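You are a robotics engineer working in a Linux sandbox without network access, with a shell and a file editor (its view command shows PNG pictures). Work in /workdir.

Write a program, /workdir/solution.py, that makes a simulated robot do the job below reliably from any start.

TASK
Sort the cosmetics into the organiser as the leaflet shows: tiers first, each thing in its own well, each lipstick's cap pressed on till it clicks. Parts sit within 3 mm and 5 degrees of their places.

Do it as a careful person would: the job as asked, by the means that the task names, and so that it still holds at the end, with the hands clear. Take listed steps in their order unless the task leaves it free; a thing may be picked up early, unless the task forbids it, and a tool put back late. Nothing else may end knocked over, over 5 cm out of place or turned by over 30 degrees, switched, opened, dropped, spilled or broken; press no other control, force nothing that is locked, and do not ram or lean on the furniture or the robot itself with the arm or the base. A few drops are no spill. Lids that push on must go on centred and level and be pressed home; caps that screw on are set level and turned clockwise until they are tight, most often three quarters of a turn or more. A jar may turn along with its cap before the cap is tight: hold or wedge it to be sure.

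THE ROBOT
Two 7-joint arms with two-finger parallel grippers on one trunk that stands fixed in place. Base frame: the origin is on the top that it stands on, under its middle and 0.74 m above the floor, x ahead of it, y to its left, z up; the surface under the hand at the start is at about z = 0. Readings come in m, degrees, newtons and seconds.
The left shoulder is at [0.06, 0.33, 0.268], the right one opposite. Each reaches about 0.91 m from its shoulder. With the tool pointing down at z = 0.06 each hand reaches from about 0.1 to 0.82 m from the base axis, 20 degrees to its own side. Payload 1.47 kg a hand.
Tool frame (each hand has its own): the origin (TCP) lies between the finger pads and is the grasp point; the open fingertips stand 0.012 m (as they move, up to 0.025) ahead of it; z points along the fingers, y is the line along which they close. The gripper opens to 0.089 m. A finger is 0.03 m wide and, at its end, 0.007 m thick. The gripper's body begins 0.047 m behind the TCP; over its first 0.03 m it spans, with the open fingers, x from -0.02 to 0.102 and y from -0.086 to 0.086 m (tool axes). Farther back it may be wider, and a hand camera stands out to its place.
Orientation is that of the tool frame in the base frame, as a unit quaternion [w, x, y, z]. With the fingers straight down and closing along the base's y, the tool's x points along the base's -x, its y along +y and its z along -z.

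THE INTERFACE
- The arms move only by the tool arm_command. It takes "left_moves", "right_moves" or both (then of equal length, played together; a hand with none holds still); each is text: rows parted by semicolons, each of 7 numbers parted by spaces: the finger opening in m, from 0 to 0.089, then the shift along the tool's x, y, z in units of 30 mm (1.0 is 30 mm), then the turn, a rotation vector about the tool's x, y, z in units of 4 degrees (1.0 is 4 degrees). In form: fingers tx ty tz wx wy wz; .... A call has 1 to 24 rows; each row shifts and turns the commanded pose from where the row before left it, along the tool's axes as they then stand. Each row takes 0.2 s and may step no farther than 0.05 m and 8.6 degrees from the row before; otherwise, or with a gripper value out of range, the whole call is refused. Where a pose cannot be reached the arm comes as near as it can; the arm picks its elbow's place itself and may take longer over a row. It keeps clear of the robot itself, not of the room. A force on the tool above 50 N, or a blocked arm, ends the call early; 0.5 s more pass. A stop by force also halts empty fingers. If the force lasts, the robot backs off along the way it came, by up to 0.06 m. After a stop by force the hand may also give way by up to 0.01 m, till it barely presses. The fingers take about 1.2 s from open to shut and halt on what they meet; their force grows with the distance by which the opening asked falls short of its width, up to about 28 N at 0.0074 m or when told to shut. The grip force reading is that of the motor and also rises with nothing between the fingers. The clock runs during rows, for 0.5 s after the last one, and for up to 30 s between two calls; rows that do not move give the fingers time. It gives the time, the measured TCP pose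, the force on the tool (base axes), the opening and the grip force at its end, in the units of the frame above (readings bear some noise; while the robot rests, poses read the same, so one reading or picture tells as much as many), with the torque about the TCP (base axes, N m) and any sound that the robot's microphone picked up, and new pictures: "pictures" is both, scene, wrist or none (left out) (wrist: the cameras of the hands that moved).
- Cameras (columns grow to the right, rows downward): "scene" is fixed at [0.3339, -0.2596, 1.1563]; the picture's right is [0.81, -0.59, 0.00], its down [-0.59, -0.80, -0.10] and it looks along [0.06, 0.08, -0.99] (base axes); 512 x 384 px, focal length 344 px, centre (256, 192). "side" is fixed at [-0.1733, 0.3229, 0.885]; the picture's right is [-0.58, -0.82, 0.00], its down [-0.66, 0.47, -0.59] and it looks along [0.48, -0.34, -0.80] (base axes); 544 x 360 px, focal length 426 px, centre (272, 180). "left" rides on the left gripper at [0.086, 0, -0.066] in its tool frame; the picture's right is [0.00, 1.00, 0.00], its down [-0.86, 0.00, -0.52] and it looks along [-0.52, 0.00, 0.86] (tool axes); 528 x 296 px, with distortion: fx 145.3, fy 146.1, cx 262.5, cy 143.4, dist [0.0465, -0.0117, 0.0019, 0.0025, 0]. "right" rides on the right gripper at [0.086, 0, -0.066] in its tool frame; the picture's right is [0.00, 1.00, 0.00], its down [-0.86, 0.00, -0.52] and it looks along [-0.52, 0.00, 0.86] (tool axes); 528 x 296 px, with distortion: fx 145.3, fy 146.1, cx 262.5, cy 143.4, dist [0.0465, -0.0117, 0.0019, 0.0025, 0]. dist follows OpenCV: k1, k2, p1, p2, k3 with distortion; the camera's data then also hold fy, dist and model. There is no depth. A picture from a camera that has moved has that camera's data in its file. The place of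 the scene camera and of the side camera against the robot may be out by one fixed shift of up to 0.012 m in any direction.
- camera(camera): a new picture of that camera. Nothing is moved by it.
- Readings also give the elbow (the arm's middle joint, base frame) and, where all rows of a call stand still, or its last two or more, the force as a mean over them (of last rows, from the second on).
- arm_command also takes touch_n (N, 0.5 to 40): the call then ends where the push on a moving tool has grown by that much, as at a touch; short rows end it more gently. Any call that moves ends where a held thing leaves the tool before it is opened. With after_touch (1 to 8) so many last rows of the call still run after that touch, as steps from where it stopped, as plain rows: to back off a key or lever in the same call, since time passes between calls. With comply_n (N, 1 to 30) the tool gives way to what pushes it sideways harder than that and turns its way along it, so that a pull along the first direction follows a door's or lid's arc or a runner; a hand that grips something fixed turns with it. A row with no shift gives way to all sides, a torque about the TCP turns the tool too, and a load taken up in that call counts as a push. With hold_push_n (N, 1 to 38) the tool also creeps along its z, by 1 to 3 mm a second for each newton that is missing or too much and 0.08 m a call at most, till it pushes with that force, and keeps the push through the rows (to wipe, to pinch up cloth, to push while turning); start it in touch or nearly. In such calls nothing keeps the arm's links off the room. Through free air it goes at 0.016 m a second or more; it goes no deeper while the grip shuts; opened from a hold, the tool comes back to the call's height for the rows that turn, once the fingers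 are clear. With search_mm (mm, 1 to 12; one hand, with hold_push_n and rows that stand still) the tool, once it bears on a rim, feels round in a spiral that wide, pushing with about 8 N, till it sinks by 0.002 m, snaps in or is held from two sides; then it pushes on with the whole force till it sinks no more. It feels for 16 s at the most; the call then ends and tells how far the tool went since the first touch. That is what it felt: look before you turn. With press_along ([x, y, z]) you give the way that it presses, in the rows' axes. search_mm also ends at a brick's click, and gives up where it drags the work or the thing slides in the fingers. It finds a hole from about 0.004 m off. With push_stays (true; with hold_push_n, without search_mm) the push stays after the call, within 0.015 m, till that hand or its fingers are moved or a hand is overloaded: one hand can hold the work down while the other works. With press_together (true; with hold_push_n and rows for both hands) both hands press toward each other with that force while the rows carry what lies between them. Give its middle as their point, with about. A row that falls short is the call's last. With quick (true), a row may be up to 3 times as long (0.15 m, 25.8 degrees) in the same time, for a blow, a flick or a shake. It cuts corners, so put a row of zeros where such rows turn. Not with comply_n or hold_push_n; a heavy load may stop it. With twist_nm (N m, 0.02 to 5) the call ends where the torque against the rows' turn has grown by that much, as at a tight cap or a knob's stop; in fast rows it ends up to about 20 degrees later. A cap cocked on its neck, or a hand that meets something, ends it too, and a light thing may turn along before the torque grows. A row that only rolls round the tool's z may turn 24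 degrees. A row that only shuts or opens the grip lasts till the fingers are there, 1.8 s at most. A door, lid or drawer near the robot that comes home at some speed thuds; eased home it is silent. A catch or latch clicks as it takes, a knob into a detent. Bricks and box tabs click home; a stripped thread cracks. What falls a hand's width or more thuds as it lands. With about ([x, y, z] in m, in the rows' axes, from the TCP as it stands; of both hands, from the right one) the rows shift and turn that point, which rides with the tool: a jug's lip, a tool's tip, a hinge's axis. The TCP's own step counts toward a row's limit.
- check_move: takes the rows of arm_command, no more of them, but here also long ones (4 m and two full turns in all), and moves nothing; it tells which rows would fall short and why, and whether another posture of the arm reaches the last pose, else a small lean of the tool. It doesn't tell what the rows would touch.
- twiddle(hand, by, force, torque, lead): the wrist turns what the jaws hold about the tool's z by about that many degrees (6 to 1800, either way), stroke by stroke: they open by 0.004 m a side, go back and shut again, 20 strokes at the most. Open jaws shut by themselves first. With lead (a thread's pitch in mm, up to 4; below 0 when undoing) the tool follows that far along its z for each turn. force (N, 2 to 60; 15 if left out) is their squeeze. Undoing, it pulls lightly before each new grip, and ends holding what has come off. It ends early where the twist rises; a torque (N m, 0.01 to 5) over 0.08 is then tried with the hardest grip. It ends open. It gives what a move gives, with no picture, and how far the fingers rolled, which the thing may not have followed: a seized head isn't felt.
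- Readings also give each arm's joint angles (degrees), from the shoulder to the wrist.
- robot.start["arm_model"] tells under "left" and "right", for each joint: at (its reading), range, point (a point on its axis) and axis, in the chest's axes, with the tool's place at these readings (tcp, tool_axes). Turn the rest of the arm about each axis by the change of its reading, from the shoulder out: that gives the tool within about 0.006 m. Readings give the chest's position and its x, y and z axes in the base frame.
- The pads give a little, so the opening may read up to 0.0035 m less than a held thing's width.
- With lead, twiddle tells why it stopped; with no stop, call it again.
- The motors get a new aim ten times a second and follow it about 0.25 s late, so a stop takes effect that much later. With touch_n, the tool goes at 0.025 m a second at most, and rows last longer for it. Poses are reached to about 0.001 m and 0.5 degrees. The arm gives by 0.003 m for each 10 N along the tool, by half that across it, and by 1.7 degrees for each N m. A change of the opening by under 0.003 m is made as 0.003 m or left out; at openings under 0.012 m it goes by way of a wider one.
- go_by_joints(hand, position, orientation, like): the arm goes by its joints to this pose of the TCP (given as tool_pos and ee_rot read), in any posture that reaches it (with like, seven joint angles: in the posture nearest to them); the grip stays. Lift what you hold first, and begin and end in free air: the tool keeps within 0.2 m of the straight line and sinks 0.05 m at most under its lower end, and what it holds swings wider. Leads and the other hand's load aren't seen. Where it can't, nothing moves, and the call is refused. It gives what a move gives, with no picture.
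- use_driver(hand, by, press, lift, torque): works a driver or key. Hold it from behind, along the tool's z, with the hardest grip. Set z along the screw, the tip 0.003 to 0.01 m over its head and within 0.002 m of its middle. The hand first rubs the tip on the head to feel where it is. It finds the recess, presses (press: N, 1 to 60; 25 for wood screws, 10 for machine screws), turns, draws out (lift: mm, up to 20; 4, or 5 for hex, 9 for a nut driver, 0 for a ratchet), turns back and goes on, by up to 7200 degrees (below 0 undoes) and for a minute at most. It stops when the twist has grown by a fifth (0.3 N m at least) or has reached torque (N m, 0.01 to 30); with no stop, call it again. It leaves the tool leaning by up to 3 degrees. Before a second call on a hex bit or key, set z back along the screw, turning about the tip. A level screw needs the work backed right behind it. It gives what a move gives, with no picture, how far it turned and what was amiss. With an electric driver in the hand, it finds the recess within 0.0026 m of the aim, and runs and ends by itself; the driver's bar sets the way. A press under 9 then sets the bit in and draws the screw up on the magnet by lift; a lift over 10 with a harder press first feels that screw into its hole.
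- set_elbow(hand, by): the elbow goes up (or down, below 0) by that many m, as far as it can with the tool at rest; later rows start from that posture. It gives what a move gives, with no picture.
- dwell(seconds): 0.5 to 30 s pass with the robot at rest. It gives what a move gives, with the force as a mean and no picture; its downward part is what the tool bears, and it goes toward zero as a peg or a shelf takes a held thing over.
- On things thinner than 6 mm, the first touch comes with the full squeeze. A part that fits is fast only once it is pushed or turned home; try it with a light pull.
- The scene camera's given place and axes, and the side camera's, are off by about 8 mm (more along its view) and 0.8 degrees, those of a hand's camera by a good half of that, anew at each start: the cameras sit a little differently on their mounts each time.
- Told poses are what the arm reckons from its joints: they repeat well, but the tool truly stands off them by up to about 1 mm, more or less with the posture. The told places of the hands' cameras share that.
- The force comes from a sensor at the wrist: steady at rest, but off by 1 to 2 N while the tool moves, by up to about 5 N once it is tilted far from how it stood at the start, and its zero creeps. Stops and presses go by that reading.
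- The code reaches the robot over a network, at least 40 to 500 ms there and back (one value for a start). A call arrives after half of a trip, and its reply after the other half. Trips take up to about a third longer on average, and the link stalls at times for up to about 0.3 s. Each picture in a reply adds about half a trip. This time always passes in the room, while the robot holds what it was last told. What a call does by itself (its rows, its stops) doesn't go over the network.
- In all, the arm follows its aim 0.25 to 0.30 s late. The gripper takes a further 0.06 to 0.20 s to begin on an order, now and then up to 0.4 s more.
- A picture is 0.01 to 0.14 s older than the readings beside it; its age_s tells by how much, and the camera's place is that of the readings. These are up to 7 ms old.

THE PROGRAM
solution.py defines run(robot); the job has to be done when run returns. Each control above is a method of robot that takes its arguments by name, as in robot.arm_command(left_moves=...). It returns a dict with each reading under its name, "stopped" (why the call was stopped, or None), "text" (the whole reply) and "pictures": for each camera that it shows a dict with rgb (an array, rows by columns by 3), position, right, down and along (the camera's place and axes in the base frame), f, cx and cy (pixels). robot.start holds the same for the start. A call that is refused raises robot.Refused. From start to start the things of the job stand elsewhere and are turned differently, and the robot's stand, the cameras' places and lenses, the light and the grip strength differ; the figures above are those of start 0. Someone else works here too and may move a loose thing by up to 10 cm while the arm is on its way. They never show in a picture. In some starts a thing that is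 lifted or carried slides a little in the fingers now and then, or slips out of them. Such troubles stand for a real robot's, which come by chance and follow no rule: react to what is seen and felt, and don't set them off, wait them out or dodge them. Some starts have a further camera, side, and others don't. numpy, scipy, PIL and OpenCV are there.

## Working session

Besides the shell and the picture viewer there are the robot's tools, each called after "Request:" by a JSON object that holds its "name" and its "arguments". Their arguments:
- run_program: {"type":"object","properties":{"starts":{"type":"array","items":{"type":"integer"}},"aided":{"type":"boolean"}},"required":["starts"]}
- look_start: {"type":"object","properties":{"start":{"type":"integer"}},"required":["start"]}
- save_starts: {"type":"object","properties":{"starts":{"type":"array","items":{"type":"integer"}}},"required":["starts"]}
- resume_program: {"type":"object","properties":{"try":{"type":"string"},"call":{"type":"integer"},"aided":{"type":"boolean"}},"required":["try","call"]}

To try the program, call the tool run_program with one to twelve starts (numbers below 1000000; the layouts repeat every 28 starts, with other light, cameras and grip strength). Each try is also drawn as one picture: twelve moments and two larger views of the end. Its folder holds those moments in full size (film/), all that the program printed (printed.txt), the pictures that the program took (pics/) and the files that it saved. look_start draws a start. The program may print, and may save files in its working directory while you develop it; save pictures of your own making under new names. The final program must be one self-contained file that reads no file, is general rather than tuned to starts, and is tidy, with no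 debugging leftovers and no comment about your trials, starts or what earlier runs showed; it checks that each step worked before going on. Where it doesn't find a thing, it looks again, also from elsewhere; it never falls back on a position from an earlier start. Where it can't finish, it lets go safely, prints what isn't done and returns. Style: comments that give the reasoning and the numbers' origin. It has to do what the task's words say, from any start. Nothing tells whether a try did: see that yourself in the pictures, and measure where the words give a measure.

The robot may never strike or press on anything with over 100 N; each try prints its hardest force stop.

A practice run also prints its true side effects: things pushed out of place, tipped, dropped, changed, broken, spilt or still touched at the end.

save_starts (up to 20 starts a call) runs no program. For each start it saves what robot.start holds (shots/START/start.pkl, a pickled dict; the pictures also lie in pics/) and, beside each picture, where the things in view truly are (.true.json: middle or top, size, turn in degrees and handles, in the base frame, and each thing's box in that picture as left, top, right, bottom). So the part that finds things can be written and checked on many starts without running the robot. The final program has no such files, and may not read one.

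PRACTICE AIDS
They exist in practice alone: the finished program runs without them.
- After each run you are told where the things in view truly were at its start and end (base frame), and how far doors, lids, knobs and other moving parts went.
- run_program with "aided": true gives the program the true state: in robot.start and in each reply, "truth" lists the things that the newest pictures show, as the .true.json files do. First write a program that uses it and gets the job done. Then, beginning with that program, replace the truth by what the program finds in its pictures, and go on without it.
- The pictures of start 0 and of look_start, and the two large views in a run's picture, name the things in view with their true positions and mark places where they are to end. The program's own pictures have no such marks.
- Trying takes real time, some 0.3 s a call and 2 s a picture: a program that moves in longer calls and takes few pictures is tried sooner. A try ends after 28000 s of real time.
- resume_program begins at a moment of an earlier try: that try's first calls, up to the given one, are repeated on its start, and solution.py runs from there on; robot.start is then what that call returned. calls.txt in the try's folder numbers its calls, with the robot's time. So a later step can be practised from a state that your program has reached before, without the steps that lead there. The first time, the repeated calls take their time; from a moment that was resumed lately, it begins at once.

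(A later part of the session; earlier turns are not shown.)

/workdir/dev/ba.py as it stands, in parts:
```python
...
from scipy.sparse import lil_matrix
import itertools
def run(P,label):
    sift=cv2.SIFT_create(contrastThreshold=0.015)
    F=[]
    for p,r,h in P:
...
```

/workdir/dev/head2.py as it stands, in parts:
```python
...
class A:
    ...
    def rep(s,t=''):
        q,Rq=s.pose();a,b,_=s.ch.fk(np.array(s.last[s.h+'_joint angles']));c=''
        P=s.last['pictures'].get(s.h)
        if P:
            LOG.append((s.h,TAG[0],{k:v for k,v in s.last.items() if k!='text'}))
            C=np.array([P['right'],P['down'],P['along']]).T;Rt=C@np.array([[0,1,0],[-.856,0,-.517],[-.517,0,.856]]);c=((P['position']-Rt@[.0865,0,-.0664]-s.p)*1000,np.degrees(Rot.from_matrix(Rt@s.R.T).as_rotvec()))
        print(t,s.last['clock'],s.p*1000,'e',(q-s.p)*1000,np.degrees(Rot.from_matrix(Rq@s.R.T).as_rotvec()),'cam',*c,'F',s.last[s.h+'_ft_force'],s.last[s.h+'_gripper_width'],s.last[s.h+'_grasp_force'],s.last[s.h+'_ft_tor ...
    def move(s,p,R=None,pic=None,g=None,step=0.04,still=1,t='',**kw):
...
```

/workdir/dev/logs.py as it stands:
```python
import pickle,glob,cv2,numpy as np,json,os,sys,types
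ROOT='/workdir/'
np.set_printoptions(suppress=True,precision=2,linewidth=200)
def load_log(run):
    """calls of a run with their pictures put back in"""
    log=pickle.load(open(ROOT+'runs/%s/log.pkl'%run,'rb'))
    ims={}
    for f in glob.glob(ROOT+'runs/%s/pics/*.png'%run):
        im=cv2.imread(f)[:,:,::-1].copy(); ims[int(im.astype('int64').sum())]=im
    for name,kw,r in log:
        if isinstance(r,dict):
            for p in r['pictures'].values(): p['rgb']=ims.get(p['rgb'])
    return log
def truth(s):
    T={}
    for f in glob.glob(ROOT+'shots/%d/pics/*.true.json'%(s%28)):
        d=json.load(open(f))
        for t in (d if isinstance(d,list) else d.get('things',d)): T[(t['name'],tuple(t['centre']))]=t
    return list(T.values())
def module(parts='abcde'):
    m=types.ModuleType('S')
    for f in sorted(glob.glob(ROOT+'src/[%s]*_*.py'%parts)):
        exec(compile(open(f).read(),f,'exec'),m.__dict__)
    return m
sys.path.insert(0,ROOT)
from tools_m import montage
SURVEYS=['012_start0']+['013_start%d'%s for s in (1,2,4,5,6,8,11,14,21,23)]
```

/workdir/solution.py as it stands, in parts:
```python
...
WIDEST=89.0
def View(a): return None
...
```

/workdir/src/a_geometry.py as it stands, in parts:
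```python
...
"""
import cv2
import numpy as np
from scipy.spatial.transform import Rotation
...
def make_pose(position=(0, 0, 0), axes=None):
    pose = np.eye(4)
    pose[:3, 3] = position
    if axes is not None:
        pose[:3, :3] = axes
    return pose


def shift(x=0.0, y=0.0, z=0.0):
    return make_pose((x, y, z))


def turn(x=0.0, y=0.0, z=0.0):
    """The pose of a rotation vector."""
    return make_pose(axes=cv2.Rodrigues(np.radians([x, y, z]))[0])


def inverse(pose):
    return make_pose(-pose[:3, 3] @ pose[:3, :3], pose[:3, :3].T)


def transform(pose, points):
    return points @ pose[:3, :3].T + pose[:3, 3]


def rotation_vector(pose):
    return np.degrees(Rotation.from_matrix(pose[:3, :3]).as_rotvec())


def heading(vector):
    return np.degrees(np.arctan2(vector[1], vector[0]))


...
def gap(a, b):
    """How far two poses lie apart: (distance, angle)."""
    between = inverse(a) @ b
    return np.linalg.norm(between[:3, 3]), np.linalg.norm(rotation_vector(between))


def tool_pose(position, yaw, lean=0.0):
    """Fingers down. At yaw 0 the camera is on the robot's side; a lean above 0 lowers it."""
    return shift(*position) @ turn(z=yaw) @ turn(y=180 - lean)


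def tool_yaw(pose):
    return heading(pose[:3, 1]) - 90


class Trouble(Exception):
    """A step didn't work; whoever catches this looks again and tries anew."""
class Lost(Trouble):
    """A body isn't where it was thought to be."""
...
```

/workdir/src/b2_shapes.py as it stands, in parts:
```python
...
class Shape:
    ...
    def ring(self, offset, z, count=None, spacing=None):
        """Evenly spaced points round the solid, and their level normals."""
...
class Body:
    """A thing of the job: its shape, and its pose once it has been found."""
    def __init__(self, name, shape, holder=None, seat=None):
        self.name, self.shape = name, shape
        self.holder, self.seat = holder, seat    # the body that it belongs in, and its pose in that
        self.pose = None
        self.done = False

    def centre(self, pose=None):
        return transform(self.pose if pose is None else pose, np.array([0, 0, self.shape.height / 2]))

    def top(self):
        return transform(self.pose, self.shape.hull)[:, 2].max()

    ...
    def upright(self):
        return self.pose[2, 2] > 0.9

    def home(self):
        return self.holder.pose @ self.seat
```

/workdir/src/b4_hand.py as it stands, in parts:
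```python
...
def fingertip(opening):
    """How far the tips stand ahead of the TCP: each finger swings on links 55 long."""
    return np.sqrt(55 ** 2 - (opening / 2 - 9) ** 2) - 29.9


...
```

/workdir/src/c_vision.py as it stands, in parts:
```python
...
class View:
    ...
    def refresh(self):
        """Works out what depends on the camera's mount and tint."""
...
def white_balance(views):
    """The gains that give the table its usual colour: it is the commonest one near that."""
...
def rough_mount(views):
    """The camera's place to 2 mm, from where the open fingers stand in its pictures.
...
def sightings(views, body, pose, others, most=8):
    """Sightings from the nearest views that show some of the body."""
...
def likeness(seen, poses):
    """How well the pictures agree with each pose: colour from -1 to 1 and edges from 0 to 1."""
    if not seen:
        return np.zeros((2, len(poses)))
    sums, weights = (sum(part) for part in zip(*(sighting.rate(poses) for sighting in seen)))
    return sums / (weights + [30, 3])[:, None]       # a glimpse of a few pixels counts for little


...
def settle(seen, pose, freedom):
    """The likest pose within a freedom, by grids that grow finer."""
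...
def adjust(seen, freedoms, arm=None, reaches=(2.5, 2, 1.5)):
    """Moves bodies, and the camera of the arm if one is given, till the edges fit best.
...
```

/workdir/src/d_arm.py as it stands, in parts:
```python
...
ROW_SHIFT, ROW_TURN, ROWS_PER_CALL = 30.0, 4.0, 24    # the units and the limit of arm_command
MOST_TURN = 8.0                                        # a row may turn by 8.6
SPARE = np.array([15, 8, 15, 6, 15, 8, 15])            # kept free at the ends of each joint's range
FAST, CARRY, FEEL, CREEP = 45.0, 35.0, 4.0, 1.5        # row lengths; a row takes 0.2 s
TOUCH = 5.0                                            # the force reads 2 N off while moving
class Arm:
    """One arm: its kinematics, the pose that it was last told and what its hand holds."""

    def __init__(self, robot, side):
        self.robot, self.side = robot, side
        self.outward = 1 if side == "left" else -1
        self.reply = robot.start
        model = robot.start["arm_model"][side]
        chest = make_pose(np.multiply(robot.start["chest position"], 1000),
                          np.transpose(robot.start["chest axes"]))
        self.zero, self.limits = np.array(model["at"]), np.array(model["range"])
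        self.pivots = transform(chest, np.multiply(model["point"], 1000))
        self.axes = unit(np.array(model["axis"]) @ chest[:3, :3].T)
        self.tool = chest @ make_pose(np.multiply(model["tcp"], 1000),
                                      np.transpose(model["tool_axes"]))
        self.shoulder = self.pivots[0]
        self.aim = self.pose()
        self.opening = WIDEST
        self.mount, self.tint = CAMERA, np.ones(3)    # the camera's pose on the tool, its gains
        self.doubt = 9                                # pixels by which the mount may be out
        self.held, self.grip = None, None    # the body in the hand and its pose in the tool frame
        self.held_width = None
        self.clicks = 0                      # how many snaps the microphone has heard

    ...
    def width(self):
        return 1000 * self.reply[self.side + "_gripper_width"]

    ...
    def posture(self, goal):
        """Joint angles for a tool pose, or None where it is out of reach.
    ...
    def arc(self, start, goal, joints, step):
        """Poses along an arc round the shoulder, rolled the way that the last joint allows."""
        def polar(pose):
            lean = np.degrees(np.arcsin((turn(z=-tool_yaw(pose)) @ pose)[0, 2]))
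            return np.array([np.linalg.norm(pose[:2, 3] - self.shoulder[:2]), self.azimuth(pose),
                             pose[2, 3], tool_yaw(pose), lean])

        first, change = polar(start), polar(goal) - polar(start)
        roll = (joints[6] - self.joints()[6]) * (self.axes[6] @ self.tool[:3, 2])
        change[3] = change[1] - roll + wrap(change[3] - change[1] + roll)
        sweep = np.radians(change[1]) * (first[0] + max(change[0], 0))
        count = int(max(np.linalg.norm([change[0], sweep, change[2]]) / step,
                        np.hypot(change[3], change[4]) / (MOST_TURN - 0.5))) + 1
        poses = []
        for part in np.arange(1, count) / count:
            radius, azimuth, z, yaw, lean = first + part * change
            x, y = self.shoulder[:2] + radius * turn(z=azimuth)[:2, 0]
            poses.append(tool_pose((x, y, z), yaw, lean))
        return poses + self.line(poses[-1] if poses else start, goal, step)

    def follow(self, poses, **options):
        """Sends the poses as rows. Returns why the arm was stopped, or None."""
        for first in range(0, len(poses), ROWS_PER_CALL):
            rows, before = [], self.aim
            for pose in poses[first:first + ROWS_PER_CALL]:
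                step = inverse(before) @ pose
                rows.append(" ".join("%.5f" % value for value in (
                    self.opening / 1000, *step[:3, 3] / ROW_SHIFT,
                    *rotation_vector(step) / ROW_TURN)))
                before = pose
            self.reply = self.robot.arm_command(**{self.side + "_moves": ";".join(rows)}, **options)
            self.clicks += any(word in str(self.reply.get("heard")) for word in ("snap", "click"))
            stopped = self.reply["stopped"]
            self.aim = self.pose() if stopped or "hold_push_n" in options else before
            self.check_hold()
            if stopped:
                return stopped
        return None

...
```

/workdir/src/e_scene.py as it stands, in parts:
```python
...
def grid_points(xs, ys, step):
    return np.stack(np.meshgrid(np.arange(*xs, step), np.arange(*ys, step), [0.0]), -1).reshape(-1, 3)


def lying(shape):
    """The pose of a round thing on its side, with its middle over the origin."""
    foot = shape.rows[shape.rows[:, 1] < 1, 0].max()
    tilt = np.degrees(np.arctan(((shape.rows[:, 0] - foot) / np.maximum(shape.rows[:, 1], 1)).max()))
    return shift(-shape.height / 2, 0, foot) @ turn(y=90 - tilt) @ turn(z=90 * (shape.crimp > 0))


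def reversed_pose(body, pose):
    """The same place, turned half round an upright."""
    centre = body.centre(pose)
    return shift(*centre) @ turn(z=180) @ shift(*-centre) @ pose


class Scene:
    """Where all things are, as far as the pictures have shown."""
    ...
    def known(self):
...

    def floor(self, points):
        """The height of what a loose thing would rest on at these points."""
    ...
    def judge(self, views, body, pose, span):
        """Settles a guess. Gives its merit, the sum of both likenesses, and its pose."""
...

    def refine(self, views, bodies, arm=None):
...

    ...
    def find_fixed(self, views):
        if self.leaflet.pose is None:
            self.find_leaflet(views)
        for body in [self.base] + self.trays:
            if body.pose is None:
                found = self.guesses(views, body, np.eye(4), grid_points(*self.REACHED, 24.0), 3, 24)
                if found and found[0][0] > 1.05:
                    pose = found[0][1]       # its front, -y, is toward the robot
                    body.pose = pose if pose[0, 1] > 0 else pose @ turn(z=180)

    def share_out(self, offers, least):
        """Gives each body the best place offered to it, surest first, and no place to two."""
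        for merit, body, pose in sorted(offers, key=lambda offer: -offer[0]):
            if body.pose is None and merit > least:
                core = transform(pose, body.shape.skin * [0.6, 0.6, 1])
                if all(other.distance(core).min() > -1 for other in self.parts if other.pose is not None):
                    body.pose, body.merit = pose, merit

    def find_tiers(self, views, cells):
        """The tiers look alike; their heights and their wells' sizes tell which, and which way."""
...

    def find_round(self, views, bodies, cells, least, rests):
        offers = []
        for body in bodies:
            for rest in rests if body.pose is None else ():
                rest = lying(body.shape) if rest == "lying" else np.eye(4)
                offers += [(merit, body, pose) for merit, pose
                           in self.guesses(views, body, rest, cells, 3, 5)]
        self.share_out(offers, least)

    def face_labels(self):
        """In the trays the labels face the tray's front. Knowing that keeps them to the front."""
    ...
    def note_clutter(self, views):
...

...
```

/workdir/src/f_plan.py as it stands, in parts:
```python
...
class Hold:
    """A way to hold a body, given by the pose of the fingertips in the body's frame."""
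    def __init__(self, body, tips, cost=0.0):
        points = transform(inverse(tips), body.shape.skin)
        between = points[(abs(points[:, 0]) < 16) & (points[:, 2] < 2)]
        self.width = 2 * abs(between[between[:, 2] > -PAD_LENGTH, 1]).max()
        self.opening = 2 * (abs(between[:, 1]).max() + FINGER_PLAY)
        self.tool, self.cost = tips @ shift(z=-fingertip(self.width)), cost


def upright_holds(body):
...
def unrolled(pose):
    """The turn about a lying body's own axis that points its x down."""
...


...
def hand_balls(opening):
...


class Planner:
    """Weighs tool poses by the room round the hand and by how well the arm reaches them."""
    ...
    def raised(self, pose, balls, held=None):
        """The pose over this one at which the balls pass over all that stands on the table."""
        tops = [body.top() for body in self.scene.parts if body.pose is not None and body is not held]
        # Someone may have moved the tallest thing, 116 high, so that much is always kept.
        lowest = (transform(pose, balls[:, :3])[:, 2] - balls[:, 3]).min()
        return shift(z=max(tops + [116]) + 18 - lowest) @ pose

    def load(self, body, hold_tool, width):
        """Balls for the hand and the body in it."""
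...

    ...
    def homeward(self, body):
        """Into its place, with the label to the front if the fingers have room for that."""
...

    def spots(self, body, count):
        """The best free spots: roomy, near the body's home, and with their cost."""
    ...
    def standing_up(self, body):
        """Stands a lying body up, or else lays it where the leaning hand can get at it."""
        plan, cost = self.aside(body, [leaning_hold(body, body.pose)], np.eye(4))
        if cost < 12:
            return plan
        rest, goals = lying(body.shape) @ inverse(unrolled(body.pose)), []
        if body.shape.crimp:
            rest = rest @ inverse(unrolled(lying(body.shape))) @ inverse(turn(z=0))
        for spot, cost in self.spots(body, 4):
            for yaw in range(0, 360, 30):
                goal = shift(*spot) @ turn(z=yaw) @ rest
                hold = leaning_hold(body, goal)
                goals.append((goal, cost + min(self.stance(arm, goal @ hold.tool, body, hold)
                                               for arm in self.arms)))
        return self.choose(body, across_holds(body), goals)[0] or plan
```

View /workdir/tmp/a.png

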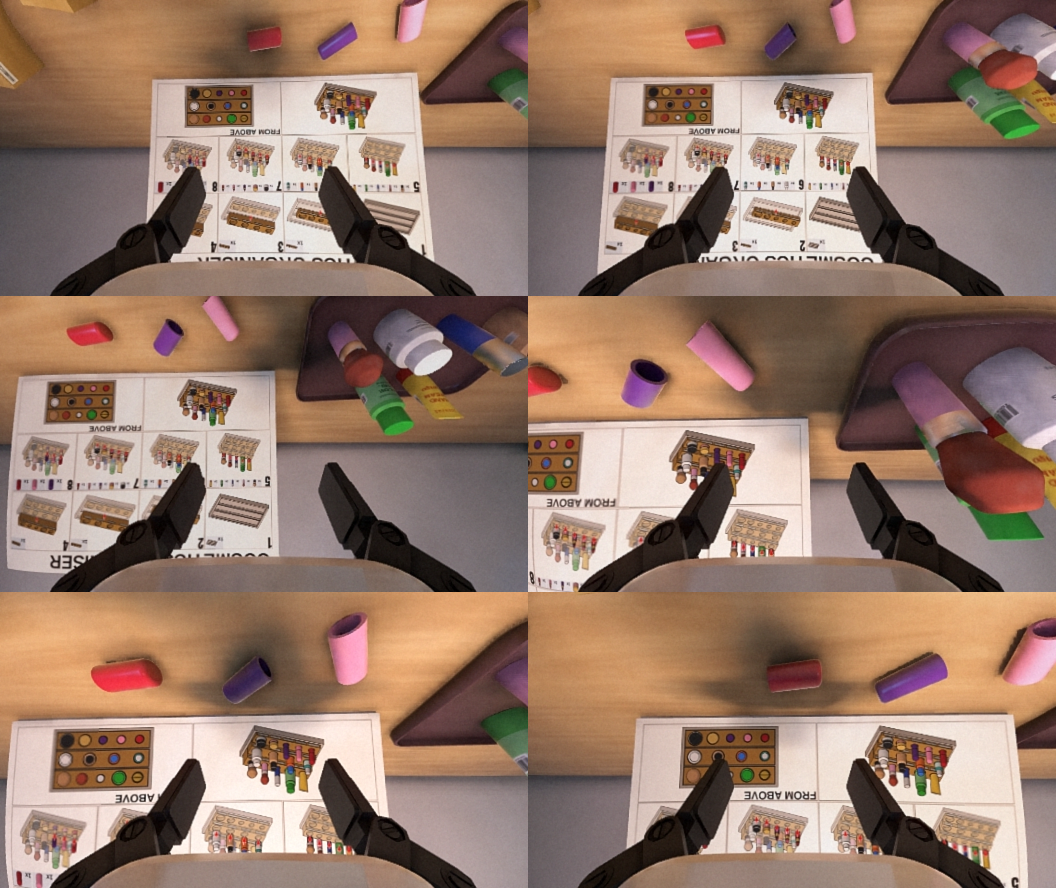

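```bash
cd /workdir && python3 - <<'EOF'
import re
p='src/d_arm.py';s=open(p).read()
s=s.replace('''FAST, CARRY, FEEL, CREEP = 45.0, 35.0, 4.0, 1.5        # row lengths; a row takes 0.2 s''','''FAST, CARRY, EASY, FEEL, CREEP = 42, 32, 12, 4, 1.5    # row lengths; a row takes 0.2 s''')
s=s.replace('MOST_TURN = 8.0                                        # a row may turn by 8.6','MOST_TURN = 7.5                                        # a row may turn by 8.6')
s=s.replace('''its kinematics, the pose that it was last told and what its hand holds''','''its kinematics, its camera's calibration and what its hand holds''')
s=s.replace('''        self.aim = self.pose()
        self.opening = WIDEST
''','''        self.opening = WIDEST
''')
a=s.index('    def follow(');
s=s[:a]+'''    def send(self, steps, **options):
        """One call, of steps in the tool's own frame. Returns why it was stopped, or None."""
        rows = ";".join(" ".join("%.5f" % value for value in (
            self.opening / 1000, *step[:3, 3] / ROW_SHIFT, *rotation_vector(step) / ROW_TURN))
            for step in steps)
        self.hear(self.robot.arm_command(**{self.side + "_moves": rows}, **options))
        return self.reply["stopped"]

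    def hear(self, reply):
        self.reply = reply
        self.clicks += any(word in str(reply.get("heard")) for word in ("snap", "click"))
        if self.held:
            body = self.held
            body.pose = self.pose() @ self.grip
            if self.width() < 0.4 * self.held_width:
                self.held = None
                raise Lost("the %s has slipped out of the fingers" % body.name, body)

    def follow(self, poses, **options):
        """Steps are reckoned from the measured pose, which takes out the arm's slack."""
        for first in range(0, len(poses), ROWS_PER_CALL):
            part = [self.pose()] + poses[first:first + ROWS_PER_CALL]
            distance, angle = gap(*part[:2])
            if distance > 49 or angle > 8.5:
                return "it fell short"
            if self.send([inverse(a) @ b for a, b in zip(part, part[1:])], **options):
                return self.reply["stopped"]
        return None

    def move(self, goal, step, **options):
        return self.follow(self.line(self.pose(), goal, step), **options)

    def feel(self, goal, step=FEEL):
        """Moves gently. Tells whether the hand met something on the way."""
        return bool(self.move(goal, step, touch_n=TOUCH))

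    def lift(self, height):
        self.move(shift(z=height) @ self.pose(), EASY)

    def by_joints(self, goal, joints):
        x, y, z, w = Rotation.from_matrix(goal[:3, :3]).as_quat().tolist()
        try:
            self.hear(self.robot.go_by_joints(
                hand=self.side, position=(goal[:3, 3] / 1000).tolist(), orientation=[w, x, y, z],
                like=joints.tolist()))
        except self.robot.Refused as refusal:
            raise Trouble("the %s arm can't get there: %s" % (self.side, refusal))

    def align(self, goal):
        for _ in range(3):
            distance, angle = gap(self.pose(), goal)
            if distance < 0.3 and angle < 0.17 or self.feel(goal):
                break

    def stay(self, rows, **options):
        return self.send([np.eye(4)] * rows, **options)

    def fingers(self, opening):
        """A row that only works the grip lasts till the fingers are there."""
        if abs(min(opening, WIDEST) - self.opening) > 0.5:
            self.opening = min(opening, WIDEST)
            self.stay(3)

    def look(self):
        self.stay(1, pictures="wrist")
        return View(self)

'''
s=s.replace("np.hypot(change[3], change[4]) / (MOST_TURN - 0.5))","np.hypot(change[3], change[4]) / MOST_TURN)")
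open(p,'w').write(s)

p='src/f_plan.py';s=open(p).read()
a=s.index("        rest, goals = lying(body.shape) @ inverse(unrolled(body.pose)), []");b=s.index("        for spot, cost in self.spots(body, 4):")
s=s[:a]+'''        rest, goals = lying(body.shape), []
        rest = rest @ unrolled(rest) @ inverse(unrolled(body.pose))
'''+s[b:]
s=s.rstrip()+'''

    def vantage(self, point, bearing, distances, ignored=()):
        """An arm and a tool pose whose camera looks down on the point from this bearing."""
        arms, balls = sorted(self.arms, key=lambda arm: arm is not self.working), hand_balls(WIDEST)
        for distance, arm, swing, aside in itertools.product(
                distances, arms, (0, 20, -20), (0, 45, -45, 90, -90)):
            eye = point + distance * (turn(z=bearing + swing) @ turn(y=-50))[:3, 0]
            tool = tool_pose(eye, bearing + swing + aside + 180) @ shift(*-CAMERA[:3, 3])
            sight = np.c_[np.linspace(point, eye, 24)[2:], np.full(22, 4)]
            if (self.room([shift(z=z) @ tool for z in (0, 40, 80)], balls, ()) > 8
                    and (not ignored or self.room([np.eye(4)], sight, ignored) > 0)
                    and all(arm.posture(pose) is not None for pose in (tool, self.raised(tool, balls)))):
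                return arm, tool
        return None

'''
s=s.replace('''        return shift(z=max(tops + [116]) + 18 - lowest) @ pose''','''        return shift(z=max(max(tops + [116]) + 18 - lowest, 0)) @ pose''')
s=s.replace('''        self.tool, self.cost = tips''','''        self.tool, self.cost = tips''')
open(p,'w').write(s)
p='src/a_geometry.py';s=open(p).read()
s=s.replace("import cv2\n","import itertools\n\nimport cv2\n")
open(p,'w').write(s)
p='src/e_scene.py';s=open(p).read()
s=s.replace("                    body.pose, body.merit = pose, merit\n","                    body.pose = pose\n                    note('found', body.name, merit, pose[:3, 3], pose[2, 2])  # DEV\n")
s=s.replace('''    def find_round(self, views, bodies, cells, least, rests):
        offers = []
        for body in bodies:
            for rest in rests if body.pose is None else ():
                rest = lying(body.shape) if rest == "lying" else np.eye(4)
                offers''','''    def find_round(self, views, bodies, cells, least, rests):
        offers = []
        for body in bodies:
            for rest in rests if body.pose is None else ():
                rest = rest(body.shape)
                offers''')
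s=s.replace('''def lying(shape):''','''def standing(shape):
    return np.eye(4)


def lying(shape):''')
open(p,'w').write(s)
EOF
cat > src/g_job.py <<'EOF'
# ---------------------------------------------------------------------------------------------
# The job
# ---------------------------------------------------------------------------------------------

SEEN = 0.45       # a merit under this means that a thing isn't where it is looked for
ATTEMPTS = 7


class Job:

    def __init__(self, robot):
        self.arms = [Arm(robot, side) for side in ("right", "left")]
        self.scene = Scene([arm.shoulder for arm in self.arms])
        self.planner = Planner(self.scene, self.arms)

    # Getting about

    def balls(self, arm):
        if arm.held:
            return self.planner.load(arm.held, inverse(arm.grip), arm.width())
        return hand_balls(arm.opening)

    def rise(self, arm):
        arm.move(self.planner.raised(arm.pose(), self.balls(arm), arm.held), EASY)

    def travel(self, arm, goal):
        """Up and across to where the hand is high over the goal; the other arm makes way first."""
        planner, balls = self.planner, self.balls(arm)
        if arm is not planner.working:
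            self.park(planner.working)
            planner.working = arm
        ends = [planner.raised(pose, balls, arm.held) for pose in (arm.pose(), goal)]
        enough = min(planner.room(ends, balls, (arm.held,)), 12) - 2
        ways = []
        for extra in (0, 40, 80, 120):
            start, end = (shift(z=extra) @ pose for pose in ends)
            joints = arm.posture(end)
            if joints is not None:
                path = arm.arc(start, end, joints, CARRY if arm.held else FAST)
                ways.append((planner.room(path, balls, (arm.held,)), start, path, joints))
                if ways[-1][0] > enough:
                    break
        if not ways:
            raise Trouble("the %s arm doesn't reach that far" % arm.side)
        room, start, path, joints = max(ways, key=lambda way: way[0])
        if gap(arm.pose(), start)[0] > 2:
            arm.move(start, EASY)
        stopped = arm.follow(path)
        distance, angle = gap(arm.pose(), path[-1])
        note('travel', arm.side, path[-1][:3, 3], tool_yaw(path[-1]), 'room', room, len(ways), 'gap', distance, angle, 'dq', abs(arm.joints() - joints).max(), stopped or '')  # DEV
        if stopped and "force" in stopped:
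            raise Trouble("the %s arm met something on its way" % arm.side)
        if distance > 8 or angle > 2 or abs(arm.joints() - joints).max() > 45:
            # A move by the joints may sag by 50, so it is made that much higher.
            note('BY JOINTS', arm.joints(), joints)  # DEV
            high = shift(z=55) @ path[-1]
            arm.lift(55)
            arm.by_joints(path[-1] if arm.posture(high) is None else high, joints)
        if gap(arm.pose(), ends[1])[0] > 3:
            arm.move(ends[1], EASY)

    def park(self, arm):
        self.travel(arm, tool_pose((130, 700 * arm.outward, 300), -100 * arm.outward))

    # Looking

    def look_from(self, arm, tool):
        arm.fingers(WIDEST)
        self.travel(arm, tool)
        if gap(arm.pose(), tool)[0] > 5:
            arm.feel(tool)
        return arm.look()

    def sweep(self):
        """Pictures of the whole table, in two rows, and closer ones of its middle."""
        views = []
        for arm in sorted(self.arms, key=lambda arm: arm is not self.planner.working):
            out = arm.outward
            ys = (450, 250, 50) if out > 0 else (-650, -450, -250, -50)
            places = ([(440, y, 230, -90 * out) for y in ys] + [(260, y, 230, 90 * out) for y in ys[::-1]]
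                      + [(300, 100 * out, 160, -120 * out), (330, 150 * out, 160, -30 * out),
                         (400, 120 * out, 160, 60 * out)])
            for *position, yaw in places:
                try:
                    views.append(self.look_from(arm, tool_pose(position, yaw)))
                except Trouble as trouble:
                    print("one view is left out:", trouble)
        return views

    def calibrate(self, views, bodies):
        for arm in self.arms:
            own = [view for view in views if view.arm is arm]
            self.scene.refine(own, [body for body in bodies if body.pose is not None], arm)
            for view in own:
                view.refresh()
            note('mount', arm.side, (inverse(CAMERA) @ arm.mount)[:3, 3], rotation_vector(inverse(CAMERA) @ arm.mount))  # DEV

    def survey(self):
        """Calibrates both cameras and finds everything, the big things first."""
        scene = self.scene
        self.park(self.arms[0])
        self.planner.working = self.arms[1]
        views = self.sweep()
        for arm in self.arms:
            own = [view for view in views if view.arm is arm]
            arm.mount, arm.doubt = rough_mount(own), 3
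            for view in own:
                view.refresh()
            arm.tint = white_balance(own)
            for view in own:
                view.refresh()
        scene.find_fixed(views)
        if scene.base.pose is None or scene.leaflet.pose is None:
            views += self.sweep()
            scene.find_fixed(views)
        if scene.base.pose is None:
            raise Trouble("the organiser's base isn't to be seen")
        self.calibrate(views, [scene.base] + scene.trays)
        cells = grid_points(*scene.REACHED, 5.0)
        scene.find_tiers(views, grid_points(*scene.REACHED, 14.0))
        scene.find_round(views, scene.cosmetics, cells[scene.floor(cells) > 0], 0.7, [standing])
        self.calibrate(views, [scene.base] + scene.trays + scene.parts)
        scene.find_tiers(views, grid_points(*scene.REACHED, 14.0))
        scene.find_round(views, scene.cosmetics, cells[scene.floor(cells) > 0], 0.6, [standing])
        scene.find_round(views, scene.caps, cells, 0.7, [lying])
        scene.refine(views, [body for body in scene.parts if body.pose is not None])
        scene.face_labels()
        scene.note_clutter(views)

    def take_stock(self, views, middle, radius):
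        """Checks the loose things within a circle, and seeks there for those that are missing."""
        scene = self.scene
        for body in scene.parts:
            if (body.pose is not None and not body.done
                    and np.linalg.norm((body.centre() - middle)[:2]) < radius):
                merit, pose = scene.judge(views, body, body.pose, 5)
                note('stock', body.name, merit)  # DEV
                if merit < 0.65:
                    body.last_place, body.pose = body.centre(), None
                else:
                    body.pose = pose
        missing = [body for body in scene.parts if body.pose is None]
        coarse, fine = (cells[np.linalg.norm((cells - middle)[:, :2], axis=1) < radius]
                        for cells in (grid_points(*scene.REACHED, step) for step in (14.0, 5.0)))
        scene.find_tiers(views, coarse)
        scene.find_round(views, scene.cosmetics + scene.caps, fine, 0.75, [standing, lying])
        found = [body for body in missing if body.pose is not None]
        if found:
            scene.refine(views, found)

    def search(self, body):
        """Looks from all sides at where the body was, and if that fails at the whole table."""
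        middle = body.last_place
        if middle is not None:
            middle = middle * [1, 1, 0]
            vantages = (self.planner.vantage(middle, bearing, (300, 350)) for bearing in range(0, 360, 72))
            self.take_stock([self.look_from(*vantage) for vantage in vantages if vantage], middle, 180)
        if body.pose is None:
            self.take_stock(self.sweep(), np.zeros(3), np.inf)
        if body.pose is None:
            body.last_place = None
            raise Trouble("the %s isn't to be seen" % body.name)

    def confirm(self, view, body, span):
        """Corrects the pose of a body at rest from a new picture."""
        merit, pose = self.scene.judge([view], body, body.pose, span)
        before = body.pose  # DEV
        if merit < SEEN:
            note('confirm', body.name, merit)  # DEV
            raise Lost("the %s isn't where it was" % body.name, body)
        body.pose = pose
        self.scene.refine([view], [body])
        note('confirm', body.name, merit, (body.pose - before)[:3, 3], gap(before, body.pose)[1])  # DEV

    def check_neighbours(self, view, point, ignored):
        """Whatever has been moved near here may be in the hand's way now."""
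        scene = self.scene
        for body in scene.parts:
            if (body.pose is not None and not body.done and body is not ignored
                    and np.linalg.norm((body.centre() - point)[:2]) < 130 + body.shape.half[0]):
                seen = sightings([view], body, body.pose, scene.known())
                if seen and seen[0].pixel_counts.sum() > 120:
                    merit = scene.judge([view], body, body.pose, 3)[0]
                    note(' nb', body.name, merit, seen[0].pixel_counts.sum())  # DEV
                    if merit < 0.15:
                        raise Lost("the %s isn't where it was" % body.name, body)

    def find_mouth(self, body):
        """Looks at both ends of a lying cap: the open one is darker against the cap's side."""
        shades = []
        for z, outward in ((0, -1), (body.shape.height, 1)):
            vantage = self.planner.vantage(transform(body.pose, np.array([0, 0, z])), heading(
                outward * body.pose[:3, 2]), (140, 180, 230, 300), ignored=(body,))
            if vantage is None:
                shades.append(-0.9)      # halfway between an open and a closed end
                continue
            view = self.look_from(*vantage)
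            self.confirm(view, body, 5)
            end = np.vstack([body.shape.ring(radius, z, 10)[0] for radius in (2, 4.5)])
            side = 10.5 * body.pose[2, :3] + np.outer(np.linspace(8, 34, 12), [0, 0, 1])
            light = np.log(view.smooth + BLACK_LEVEL).mean(2)
            shades.append(np.subtract(*(np.median(light[view.cells(transform(body.pose, points))])
                                        for points in (end, side))))
        note('MOUTH', body.name, *shades)  # DEV
        if shades[0] > shades[1]:
            body.pose = reversed_pose(body, body.pose)

    # Handling

    def pick(self, arm, body, hold):
        planned = body.pose
        arm.fingers(hold.opening)
        self.travel(arm, body.pose @ hold.tool)
        view = arm.look()
        self.confirm(view, body, 7)
        self.check_neighbours(view, body.centre(), body)
        if np.linalg.norm(body.centre() - body.centre(planned)) > 5:
            raise Trouble("the %s has shifted" % body.name)
        tool = body.pose @ hold.tool
        arm.move(self.planner.raised(tool, self.balls(arm)), EASY)
        if arm.feel(tool):
            raise Lost("the hand met something over the %s" % body.name, body)
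        self.confirm(arm.look(), body, 4)
        arm.align(body.pose @ hold.tool)
        arm.fingers(0)
        note('width', body.name, arm.width(), hold.width)  # DEV
        if not -6 < arm.width() - hold.width < 4:
            arm.fingers(hold.opening)
            raise Lost("the fingers didn't close on the %s" % body.name, body)
        self.confirm(arm.look(), body, 2)
        arm.held, arm.grip, arm.held_width = body, inverse(arm.pose()) @ body.pose, arm.width()
        note('grip', (arm.grip @ hold.tool)[:3, 3], rotation_vector(arm.grip @ hold.tool))  # DEV

    def check_grip(self, arm, view):
        """A thing may slide along the pads or swing between them; the picture tells how far."""
        body, pads = arm.held, arm.pose() @ shift(z=fingertip(arm.width()) - 10)
        before = body.pose  # DEV
        seen = sightings([view], body, body.pose, self.scene.known())
        slid = settle(seen, body.pose, (pads, np.array([6, 0, 12, 0, 12, 0])))
        merits = likeness(seen, np.array([body.pose, slid])).sum(0)
        if merits[1] > merits[0] + 0.12:
            body.pose = slid
            seen = sightings([view], body, body.pose, self.scene.known())
        adjust(seen, {body: (pads, np.array([0.5, 0.3, 1.5, 0.2, 0.7, 0.2]))})
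        arm.grip = inverse(arm.pose()) @ body.pose
        note('inhand', merits, *[np.r_[(d := inverse(pads) @ p @ inverse(before) @ pads)[:3, 3], rotation_vector(d)] for p in (slid, body.pose)])  # DEV

    def release(self, arm, hold):
        arm.held = None
        arm.fingers(hold.opening)
        self.rise(arm)

    def set_down(self, arm, hold, goal):
        """Onto the table, by touch."""
        body = arm.held
        self.travel(arm, goal @ inverse(arm.grip))
        self.check_grip(arm, arm.look())
        tool = goal @ inverse(arm.grip)
        arm.move(self.planner.raised(tool, self.balls(arm), body), EASY)
        if arm.feel(shift(z=8) @ tool) and (body.pose - goal)[2, 3] > 15:
            raise Trouble("something is in the way of the %s" % body.name)
        arm.feel(shift(z=-8) @ tool, CREEP)
        note('down', body.name, (body.pose - goal)[:3, 3])  # DEV
        body.pose = goal
        self.release(arm, hold)

    def insert(self, arm, hold, goal):
        """Into its holder: lined up by sight just over the rim, then lowered by touch."""
        body, holder = arm.held, arm.held.holder
        seat = inverse(holder.pose) @ goal
        depth = holder.shape.height - seat[2, 3]

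        def tool(height):
            return shift(z=height) @ holder.pose @ seat @ inverse(arm.grip)

        def look(span):
            view = arm.look()
            self.check_grip(arm, view)
            self.confirm(view, holder, span)

        self.travel(arm, tool(depth + 8))
        look(4)
        arm.move(self.planner.raised(tool(depth + 8), self.balls(arm), body), EASY)
        if arm.feel(tool(depth + 8)):
            raise Trouble("something is in the way of the %s" % body.name)
        for _ in range(2):
            look(2)
            arm.align(tool(depth + 4))
            arm.feel(tool(-5), CREEP)
            note('insert', body.name, (body.pose - holder.pose @ seat)[:3, 3], arm.reply[arm.side + '_ft_force'])  # DEV
            if (arm.pose() - tool(0))[2, 3] > depth / 3:
                arm.stay(6, hold_push_n=8, search_mm=5)
                note('SEARCH', (body.pose - holder.pose @ seat)[:3, 3], arm.reply['stopped'])  # DEV
            if (arm.pose() - tool(0))[2, 3] < depth / 3:
                body.pose = holder.pose @ seat
                self.release(arm, hold)
                return
            arm.lift(depth + 10 - (arm.pose() - tool(0))[2, 3])
        raise Trouble("the %s doesn't go into its place" % body.name)

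    def press_home(self, arm, body):
        """The shut fingertips press on the cap's top, harder each time, till it clicks."""
        tool = shift(*(body.centre() - arm.pose()[:3, 3])[:2]) @ arm.pose()
        tool[2, 3] = body.top() + fingertip(0)
        arm.fingers(0)
        arm.feel(shift(z=8) @ tool)
        arm.feel(shift(z=-4) @ tool, CREEP)
        for force in (14, 22, 30, 37):
            arm.stay(6, hold_push_n=force)
            note('press', force, (arm.pose() - tool)[:3, 3], arm.reply.get('heard'))  # DEV
            if arm.clicks:
                break
        self.rise(arm)
        if not arm.clicks:
            raise Trouble("the %s hasn't clicked" % body.name)

    def clear_hand(self):
        """After any trouble: whatever is held goes down on a free spot, and the hand comes up."""
        arm = self.planner.working
        self.rise(arm)
        if arm.held:
            body = arm.held
            rest = np.eye(4) if body.upright() else shift(z=body.shape.radius) @ make_pose(
                axes=body.pose[:3, :3])
            hold = Hold(body, inverse(arm.grip) @ shift(z=fingertip(arm.width())))
            plan = self.planner.aside(body, [hold], rest, arms=[arm], in_hand=True)[0]
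            if plan is None:
                raise Trouble("there is no room to put the %s down" % body.name)
            self.set_down(arm, hold, plan[2])

    def stand_up(self, body):
        if body in self.scene.caps:
            self.find_mouth(body)
        self.shift_over(body, self.planner.standing_up(body))

    def shift_over(self, body, plan):
        if plan is None:
            raise Trouble("the fingers can't get at the %s" % body.name)
        arm, hold, goal = plan
        note('PLAN over', body.name, arm.side, goal[:3, 3], goal[2, 2])  # DEV
        self.pick(arm, body, hold)
        self.set_down(arm, hold, goal)
        self.confirm(arm.look(), body, 5)

    def put_home(self, body):
        plan, cost = self.planner.homeward(body)
        if plan is None:        # no one arm and hold suit both places, so it goes by way of a third
            self.shift_over(body, self.planner.aside(body, upright_holds(body), np.eye(4))[0])
            return
        arm, hold, goal = plan
        note('PLAN home', body.name, arm.side, cost, hold.tool[2, 3], tool_yaw(inverse(body.home()) @ goal @ hold.tool), heading((inverse(body.home()) @ goal)[:3, 0]))  # DEV
        self.pick(arm, body, hold)
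        arm.clicks = 0
        self.insert(arm, hold, goal)
        if body in self.scene.caps:
            self.press_home(arm, body)
        self.confirm(arm.look(), body, 4)
        if np.linalg.norm((body.pose - body.home())[:3, 3]) > 3:
            raise Lost("the %s doesn't sit in its place" % body.name, body)
        body.done = True

    def work_on(self, body, finished):
        """Takes one step after another with the body, whichever its state calls for."""
        for _ in range(ATTEMPTS):
            try:
                self.clear_hand()
                for missing in self.scene.parts:
                    if missing.pose is None and (missing is body or missing.last_place is not None):
                        self.search(missing)
                if finished(body):
                    return
                if body.upright():
                    self.put_home(body)
                else:
                    self.stand_up(body)
            except Lost as lost:
                print(lost)
                note('LOST', lost)  # DEV
                if not lost.body.done and lost.body in self.scene.parts:
                    lost.body.last_place, lost.body.pose = lost.body.centre(), None
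            except Trouble as trouble:
                print(trouble)
                note('TROUBLE', trouble)  # DEV

    def sort(self):
        scene = self.scene
        self.survey()
        for body in scene.parts:
            if body is scene.cosmetics[0]:
                # The caps lie behind the organiser, where its tall back row would be in the way.
                for loose in scene.caps:
                    self.work_on(loose, Body.upright)
            if body.holder is scene.base or body.holder.done:
                self.work_on(body, lambda body: body.done)

    def finish(self):
        self.clear_hand()
        self.park(self.planner.working)


def run(robot):
    job = Job(robot)
    try:
        job.sort()
    except Trouble as trouble:
        print(trouble)
    job.finish()
    undone = [body.name for body in job.scene.parts if not body.done]
    print("not done: " + ", ".join(undone) if undone else "all is in its place")
EOF
python3 - <<'EOF'
p='/workdir/src/b2_shapes.py';s=open(p).read()
s=s.replace("        self.pose = None\n        self.done = False\n","        self.pose = None\n        self.last_place = None                   # where it was when it went missing\n        self.done = False\n")
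open(p,'w').write(s)
EOF
cat > dev/rec.py <<'EOF'


_NOTES = []
_REC = [None]


def note(*items):
    def text(x):
        if isinstance(x, (np.ndarray, list, tuple)):
            return '[' + ' '.join(text(float(v)) for v in np.ravel(x)) + ']'
        if isinstance(x, (float, np.floating)):
            return ('%.2f' % x if abs(x) < 3 else '%.1f' % x if abs(x) < 100 else '%.0f' % x).replace('0.', '.', abs(x) < 0.995)
        return str(x)
    line = '%d ' % (len(_REC[0]._log) - 1 if _REC[0] else 0) + ' '.join(map(text, items))
    _NOTES.append(line)
    if _REC[0] is None or _REC[0]._echo:
        print(line)


class _Recorder:
    def __init__(self, robot, echo=False):
        self._r = robot; self.start = robot.start; self.Refused = robot.Refused; self._echo = echo
        self._log = [('start', {}, self._strip(robot.start))]
    def _strip(self, r):
        r = dict(r); r['pictures'] = {k: {a: (b if a != 'rgb' else int(b.astype('int64').sum())) for a, b in p.items()} for k, p in r.get('pictures', {}).items()}
        return r
    def __getattr__(self, name):
        def call(**kw):
            try:
                r = getattr(self._r, name)(**kw)
            except self.Refused as e:
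                self._log.append((name, kw, str(e))); raise
            self._log.append((name, kw, self._strip(r)))
            if r.get('heard'): note('heard', r['heard'])
            if len(self._log) % 40 == 0: self._save()
            return r
        return call
    def _save(self):
        import pickle
        if self._echo: return
        pickle.dump(self._log, open('log.pkl', 'wb'))
        open('notes.txt', 'w').write('\n'.join(_NOTES) + '\n')


_run = run


def run(robot, echo=False):
    rec = _REC[0] = _Recorder(robot, echo)
    try:
        _run(rec)
    finally:
        rec._save()
EOF
cat > build.py <<'EOF'
import glob,sys
src='\n\n'.join(open(f).read().strip('\n')+'\n' for f in sorted(glob.glob('/workdir/src/*.py')))
if 'final' in sys.argv:
    src=''.join(l for l in src.splitlines(True) if not l.rstrip().endswith('# DEV'))
else:
    src+=open('/workdir/dev/rec.py').read()
compile(src,'solution.py','exec')
open('/workdir/solution.py','w').write(src)
print(len(src.splitlines()),'lines')
EOF
cat >> dev/logs.py <<'EOF'
def full():
    m=module('abcdefg');exec(compile(open(ROOT+'dev/rec.py').read(),'rec','exec'),m.__dict__);return m
EOF
python3 build.py
cat > dev/p1.py <<'EOF'
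# offline: plans for whole job on surveyed layouts
from logs import *
import time
S=full()
class Rb: pass
for run in SURVEYS[int(sys.argv[1])::int(sys.argv[2])]:
    rb=Rb();rb.start=pickle.load(open(ROOT+'runs/%s/log.pkl'%run,'rb'))[0][2]
    job=S.Job(rb);sc=job.scene;P=pickle.load(open('../tmp/sc_%s.pkl'%run,'rb'))['pose'];pl=job.planner
    for b in [sc.leaflet,sc.base]+sc.trays+sc.parts: b.pose=P.get(b.name)
    sc.face_labels();t=time.time();out=[]
    def do(b,plan,c,tag):
        if plan is None: out.append('%s NONE'%b.name);return
        a,h,g=plan;pl.working=a;b.pose=g;out.append('%s%s %s%.0f'%(tag,b.name[:3]+b.name[-1],a.side[0],c))
    for b in sc.parts:
        if b is sc.cosmetics[0]:
            for c in sc.caps:
                for k in range(3):
                    if c.pose is not None and not c.upright():
                        v=[pl.vantage(S.transform(c.pose,np.array([0,0,z])),S.heading(o*c.pose[:3,2]),(140,180,230,300),(c,)) for z,o in((0,-1),(42,1))]
                        do(c,pl.standing_up(c),0,'up(%s)'%','.join('%s%.0f'%(x[0].side[0],x[1][2,3]) if x else '-' for x in v))
        if b.pose is None:
            out.append(b.name+' missing');b.pose=b.home();b.done=True;continue
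        for k in range(2):
            plan,c=pl.homeward(b)
            if plan: do(b,plan,c,'');break
            do(b,*pl.aside(b,S.upright_holds(b),np.eye(4)),'RELAY ')
        else: b.pose=b.home()
        b.done=True
    print(run,'%.0fs'%(time.time()-t),' | '.join(out),flush=True)
EOF
cd dev && export OMP_NUM_THREADS=1 && timeout 500 python3 p1.py 0 20
```

```text
1769 lines
012_start0 11s lowr r2 | midr r1 | higr r0 | up(r52,r52)redp r0 | up(r52,r52)pinp r0 | up(r52,r52)pinp r0 | up(r52,r52)purp r0 | up(r52,r52)purp r0 | tube l1 | aloe l0 | masa l0 | blur l0 | kabi l0 | cole l1 | prir r1 | foun l1 | milk l0 | red lipstick missing | pink r5 | purk r4 | glir r10 | waxx l8 | redp r2 | pinp r0 | purp r1
```

```bash
cd /workdir/dev && export OMP_NUM_THREADS=1 && timeout 550 python3 p1.py 1 1 | sed -e 's/lowr r[0-3] | midr r[0-3] | higr r[0-3] |//' -e 's/ [a-z]* [lr][0-4] |//g' | cut -c1-330
```

```text
013_start1 18s lowr r5 | up(r52,r52)redp r0 | up(r52,r52)pinp r0 | purple cap NONE | purple cap NONE | purple cap NONE | red lipstick missing | pink lipstick NONE | pink lipstick NONE | purple lipstick missing | glir r10 | waxx r8 | purple cap NONE | purple cap NONE
013_start2 12s high tier missing | red cap NONE | red cap NONE | red cap NONE | up(r52,r52)pinp r0 | up(r52,r52)purp r0 | up(r52,r52)purp r0 | pink r5 | purple lipstick missing | glir l10 | RELAY RELAY red cap NONE | red cap NONE | purp r2
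013_start4 11s  up(r52,r52)redp r0 | up(r52,r52)redp r0 | up(r52,r52)pinp r0 | up(r52,r52)pinp r0 | up(r52,r52)purp r0 | up(r52,r52)purp r0 | red lipstick missing | pink r5 | purple lipstick missing | glir l11 | RELAY RELAY purp r2
013_start5 14s  up(r52,r52)redp r0 | up(r52,r52)redp l0 | up(l52,l52)pinp l0 | up(l52,l52)pinp l0 | up(l82,l52)purp l0 | red lipstick missing | pink l5 | purple lipstick missing | glir l16 | waxx r8 | purp r0
013_start6 14s midr r5 | high tier missing | up(r52,r52)redp r0 | up(r52,r52)redp r0 | up(r52,r52)pinp r0 | up(r52,r52)purp r0 | up(r52,r52)purp r0 | red lipstick missing | pink r5 | glir r10 | waxx l8 | purp r1
013_start8 17s RELAY lowr r8 | RELAY up(-,r52)redp r0 | up(r52,r52)redp r0 | up(-,r52)pinp r0 | up(r52,r52)pinp r0 | up(r52,r52)purp r0 | red lipstick missing | pink r6 | purk l6 | RELAY RELAY RELAY RELAY purp r4
013_start11 13s up(r52,r52)redp r0 | up(r52,r52)redp r0 | up(r52,r52)pinp r0 | up(r52,r52)pinp r0 | up(r52,r52)purp r0 | red lipstick missing | pink lipstick missing | purple lipstick missing | RELAY glir r5 | RELAY waxx l9 | purp r1
013_start14 16s up(r52,r52)redp r0 | up(r52,r52)redp l0 | pink cap NONE | pink cap NONE | pink cap NONE | up(l52,l52)purp r0 | red lipstick missing | pink l6 | purple lipstick missing | glitter NONE | glitter NONE | waxx r8 | pink cap NONE | pink cap NONE | purp r0
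013_start21 16s RELAY RELAY middle tier NONE | middle tier NONE | high tier missing | up(r52,r52)redp r0 | up(r52,r52)redp r0 | up(-,r52)pinp r0 | up(r52,r52)pinp r0 | up(r52,r52)purp r0 | up(r52,r52)purp r0 | red lipstick missing | pink r6 | purk l5 | glir l10 | RELAY RELAY RELAY RELAY purp r3
013_start23 9s low tier NONE | low tier NONE | up(l52,l82)redp l0 | up(l52,l52)redp r0 | up(r52,-)pinp r0 | up(r52,r52)pinp r0 | up(r52,r52)purp r0 | up(r52,r52)purp r0 | kabuki missing | foundation missing | red lipstick missing | pink lipstick missing | purple lipstick missing | glir r10 | wax missing | purp r2
```

Request:
{"name": "run_program", "arguments": {"starts": [0]}}

```text
start 0: the program crashed; ended at 8 s after 2 calls; force stops 0; side effects: none; picture: runs/014_start0/film.png
truly, at the start (base frame, m): low tier middle [0.333, -0.354, 0.013], turned 3.0 degrees; lipstick middle [0.255, 0.254, 0.038], turned -75.0 degrees; lipstick middle [0.193, 0.238, 0.038], turned -75.0 degrees; lipstick middle [0.225, 0.114, 0.038], turned -75.0 degrees; glitter pot middle [0.209, 0.176, 0.022], turned -75.0 degrees; hair wax pot middle [0.241, 0.052, 0.023], turned -75.0 degrees; middle tier middle [0.351, -0.451, 0.02], turned -12.0 degrees; cologne bottle middle [0.287, 0.13, 0.039], turned -75.0 degrees; primer bottle middle [0.271, 0.192, 0.045], turned -75.0 degrees; foundation bottle middle [0.5, 0.239, 0.047], turned -87.0 degrees; cleansing milk bottle middle [0.507, 0.111, 0.046], turned -87.0 degrees; high tier middle [0.425, -0.587, 0.028], turned 163.0 degrees; hand cream tube middle [0.568, 0.179, 0.053], turned -87.0 degrees; aloe gel bottle middle [0.571, 0.115, 0.06], turned -87.0 degrees; mascara middle [0.504, 0.175, 0.052], turned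 -87.0 degrees; blusher brush middle [0.51, 0.047, 0.055], turned -87.0 degrees
truly, at the end (base frame, m): low tier middle [0.333, -0.354, 0.013], turned 3.0 degrees; lipstick middle [0.255, 0.254, 0.038], turned -75.0 degrees; lipstick middle [0.193, 0.238, 0.038], turned -75.0 degrees; lipstick middle [0.225, 0.114, 0.038], turned -75.0 degrees; glitter pot middle [0.209, 0.176, 0.022], turned -75.0 degrees; hair wax pot middle [0.241, 0.052, 0.023], turned -75.0 degrees; middle tier middle [0.351, -0.451, 0.02], turned -12.0 degrees; cologne bottle middle [0.287, 0.13, 0.039], turned -75.0 degrees; primer bottle middle [0.271, 0.192, 0.045], turned -75.0 degrees; foundation bottle middle [0.5, 0.239, 0.047], turned -87.0 degrees; cleansing milk bottle middle [0.507, 0.111, 0.046], turned -87.0 degrees; high tier middle [0.425, -0.587, 0.028], turned 163.0 degrees; hand cream tube middle [0.568, 0.179, 0.053], turned -87.0 degrees; aloe gel bottle middle [0.571, 0.115, 0.06], turned -87.0 degrees; mascara middle [0.504, 0.175, 0.052], turned -87.0 degrees; blusher brush middle [0.51, 0.047, 0.055], turned -87.0 degrees
Traceback (most recent call last):
  File "solution.py", line 1767, in run
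    _run(rec)
    ~~~~^^^^^
  File "solution.py", line 1711, in run
    job.sort()
    ~~~~~~~~^^
  File "solution.py", line 1694, in sort
    self.survey()
    ~~~~~~~~~~~^^
  File "solution.py", line 1408, in survey
    self.park(self.arms[0])
    ~~~~~~~~~^^^^^^^^^^^^^^
  File "solution.py", line 1370, in park
    self.travel(arm, tool_pose((130, 700 * arm.outward, 300), -100 * arm.outward))
    ~~~~~~~~~~~^^^^^^^^^^^^^^^^^^^^^^^^^^^^^^^^^^^^^^^^^^^^^^^^^^^^^^^^^^^^^^^^^^^
  File "solution.py", line 1357, in travel
    note('travel', arm.side, path[-1][:3, 3], tool_yaw(path[-1]), 'room', room, len(ways), 'gap', distance, angle, 'dq', abs(arm.joints() - joints).max(), stopped or '')  # DEV
    ~~~~^^^^^^^^^^^^^^^^^^^^^^^^^^^^^^^^^^^^^^^^^^^^^^^^^^^^^^^^^^^^^^^^^^^^^^^^^^^^^^^^^^^^^^^^^^^^^^^^^^^^^^^^^^^^^^^^^^^^^^^^^^^^^^^^^^^^^^^^^^^^^^^^^^^^^^^^^^^^^^^^^
  File "solution.py", line 1730, in note
    line = '%d ' % (len(_REC[0]._log) - 1 if _REC[0] else 0) + ' '.join(map(text, items))
                                                               ~~~~~~~~^^^^^^^^^^^^^^^^^^
  File "solution.py", line 1728, in text
    return ('%.2f' % x if abs(x) < 3 else '%.1f' % x if abs(x) < 100 else '%.0f' % x).replace('0.', '.', abs(x) < 0.995)
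           ~~~~~~~~~~~~~~~~~~~~~~~~~~~~~~~~~~~~~~~~~~~~~~~~~~~~~~~~~~~~~~~~~~~~~~~~~~~~~~~~~~^^^^^^^^^^^^^^^^^^^^^^^^^^^
TypeError: 'numpy.bool' object cannot be interpreted as an integer
```

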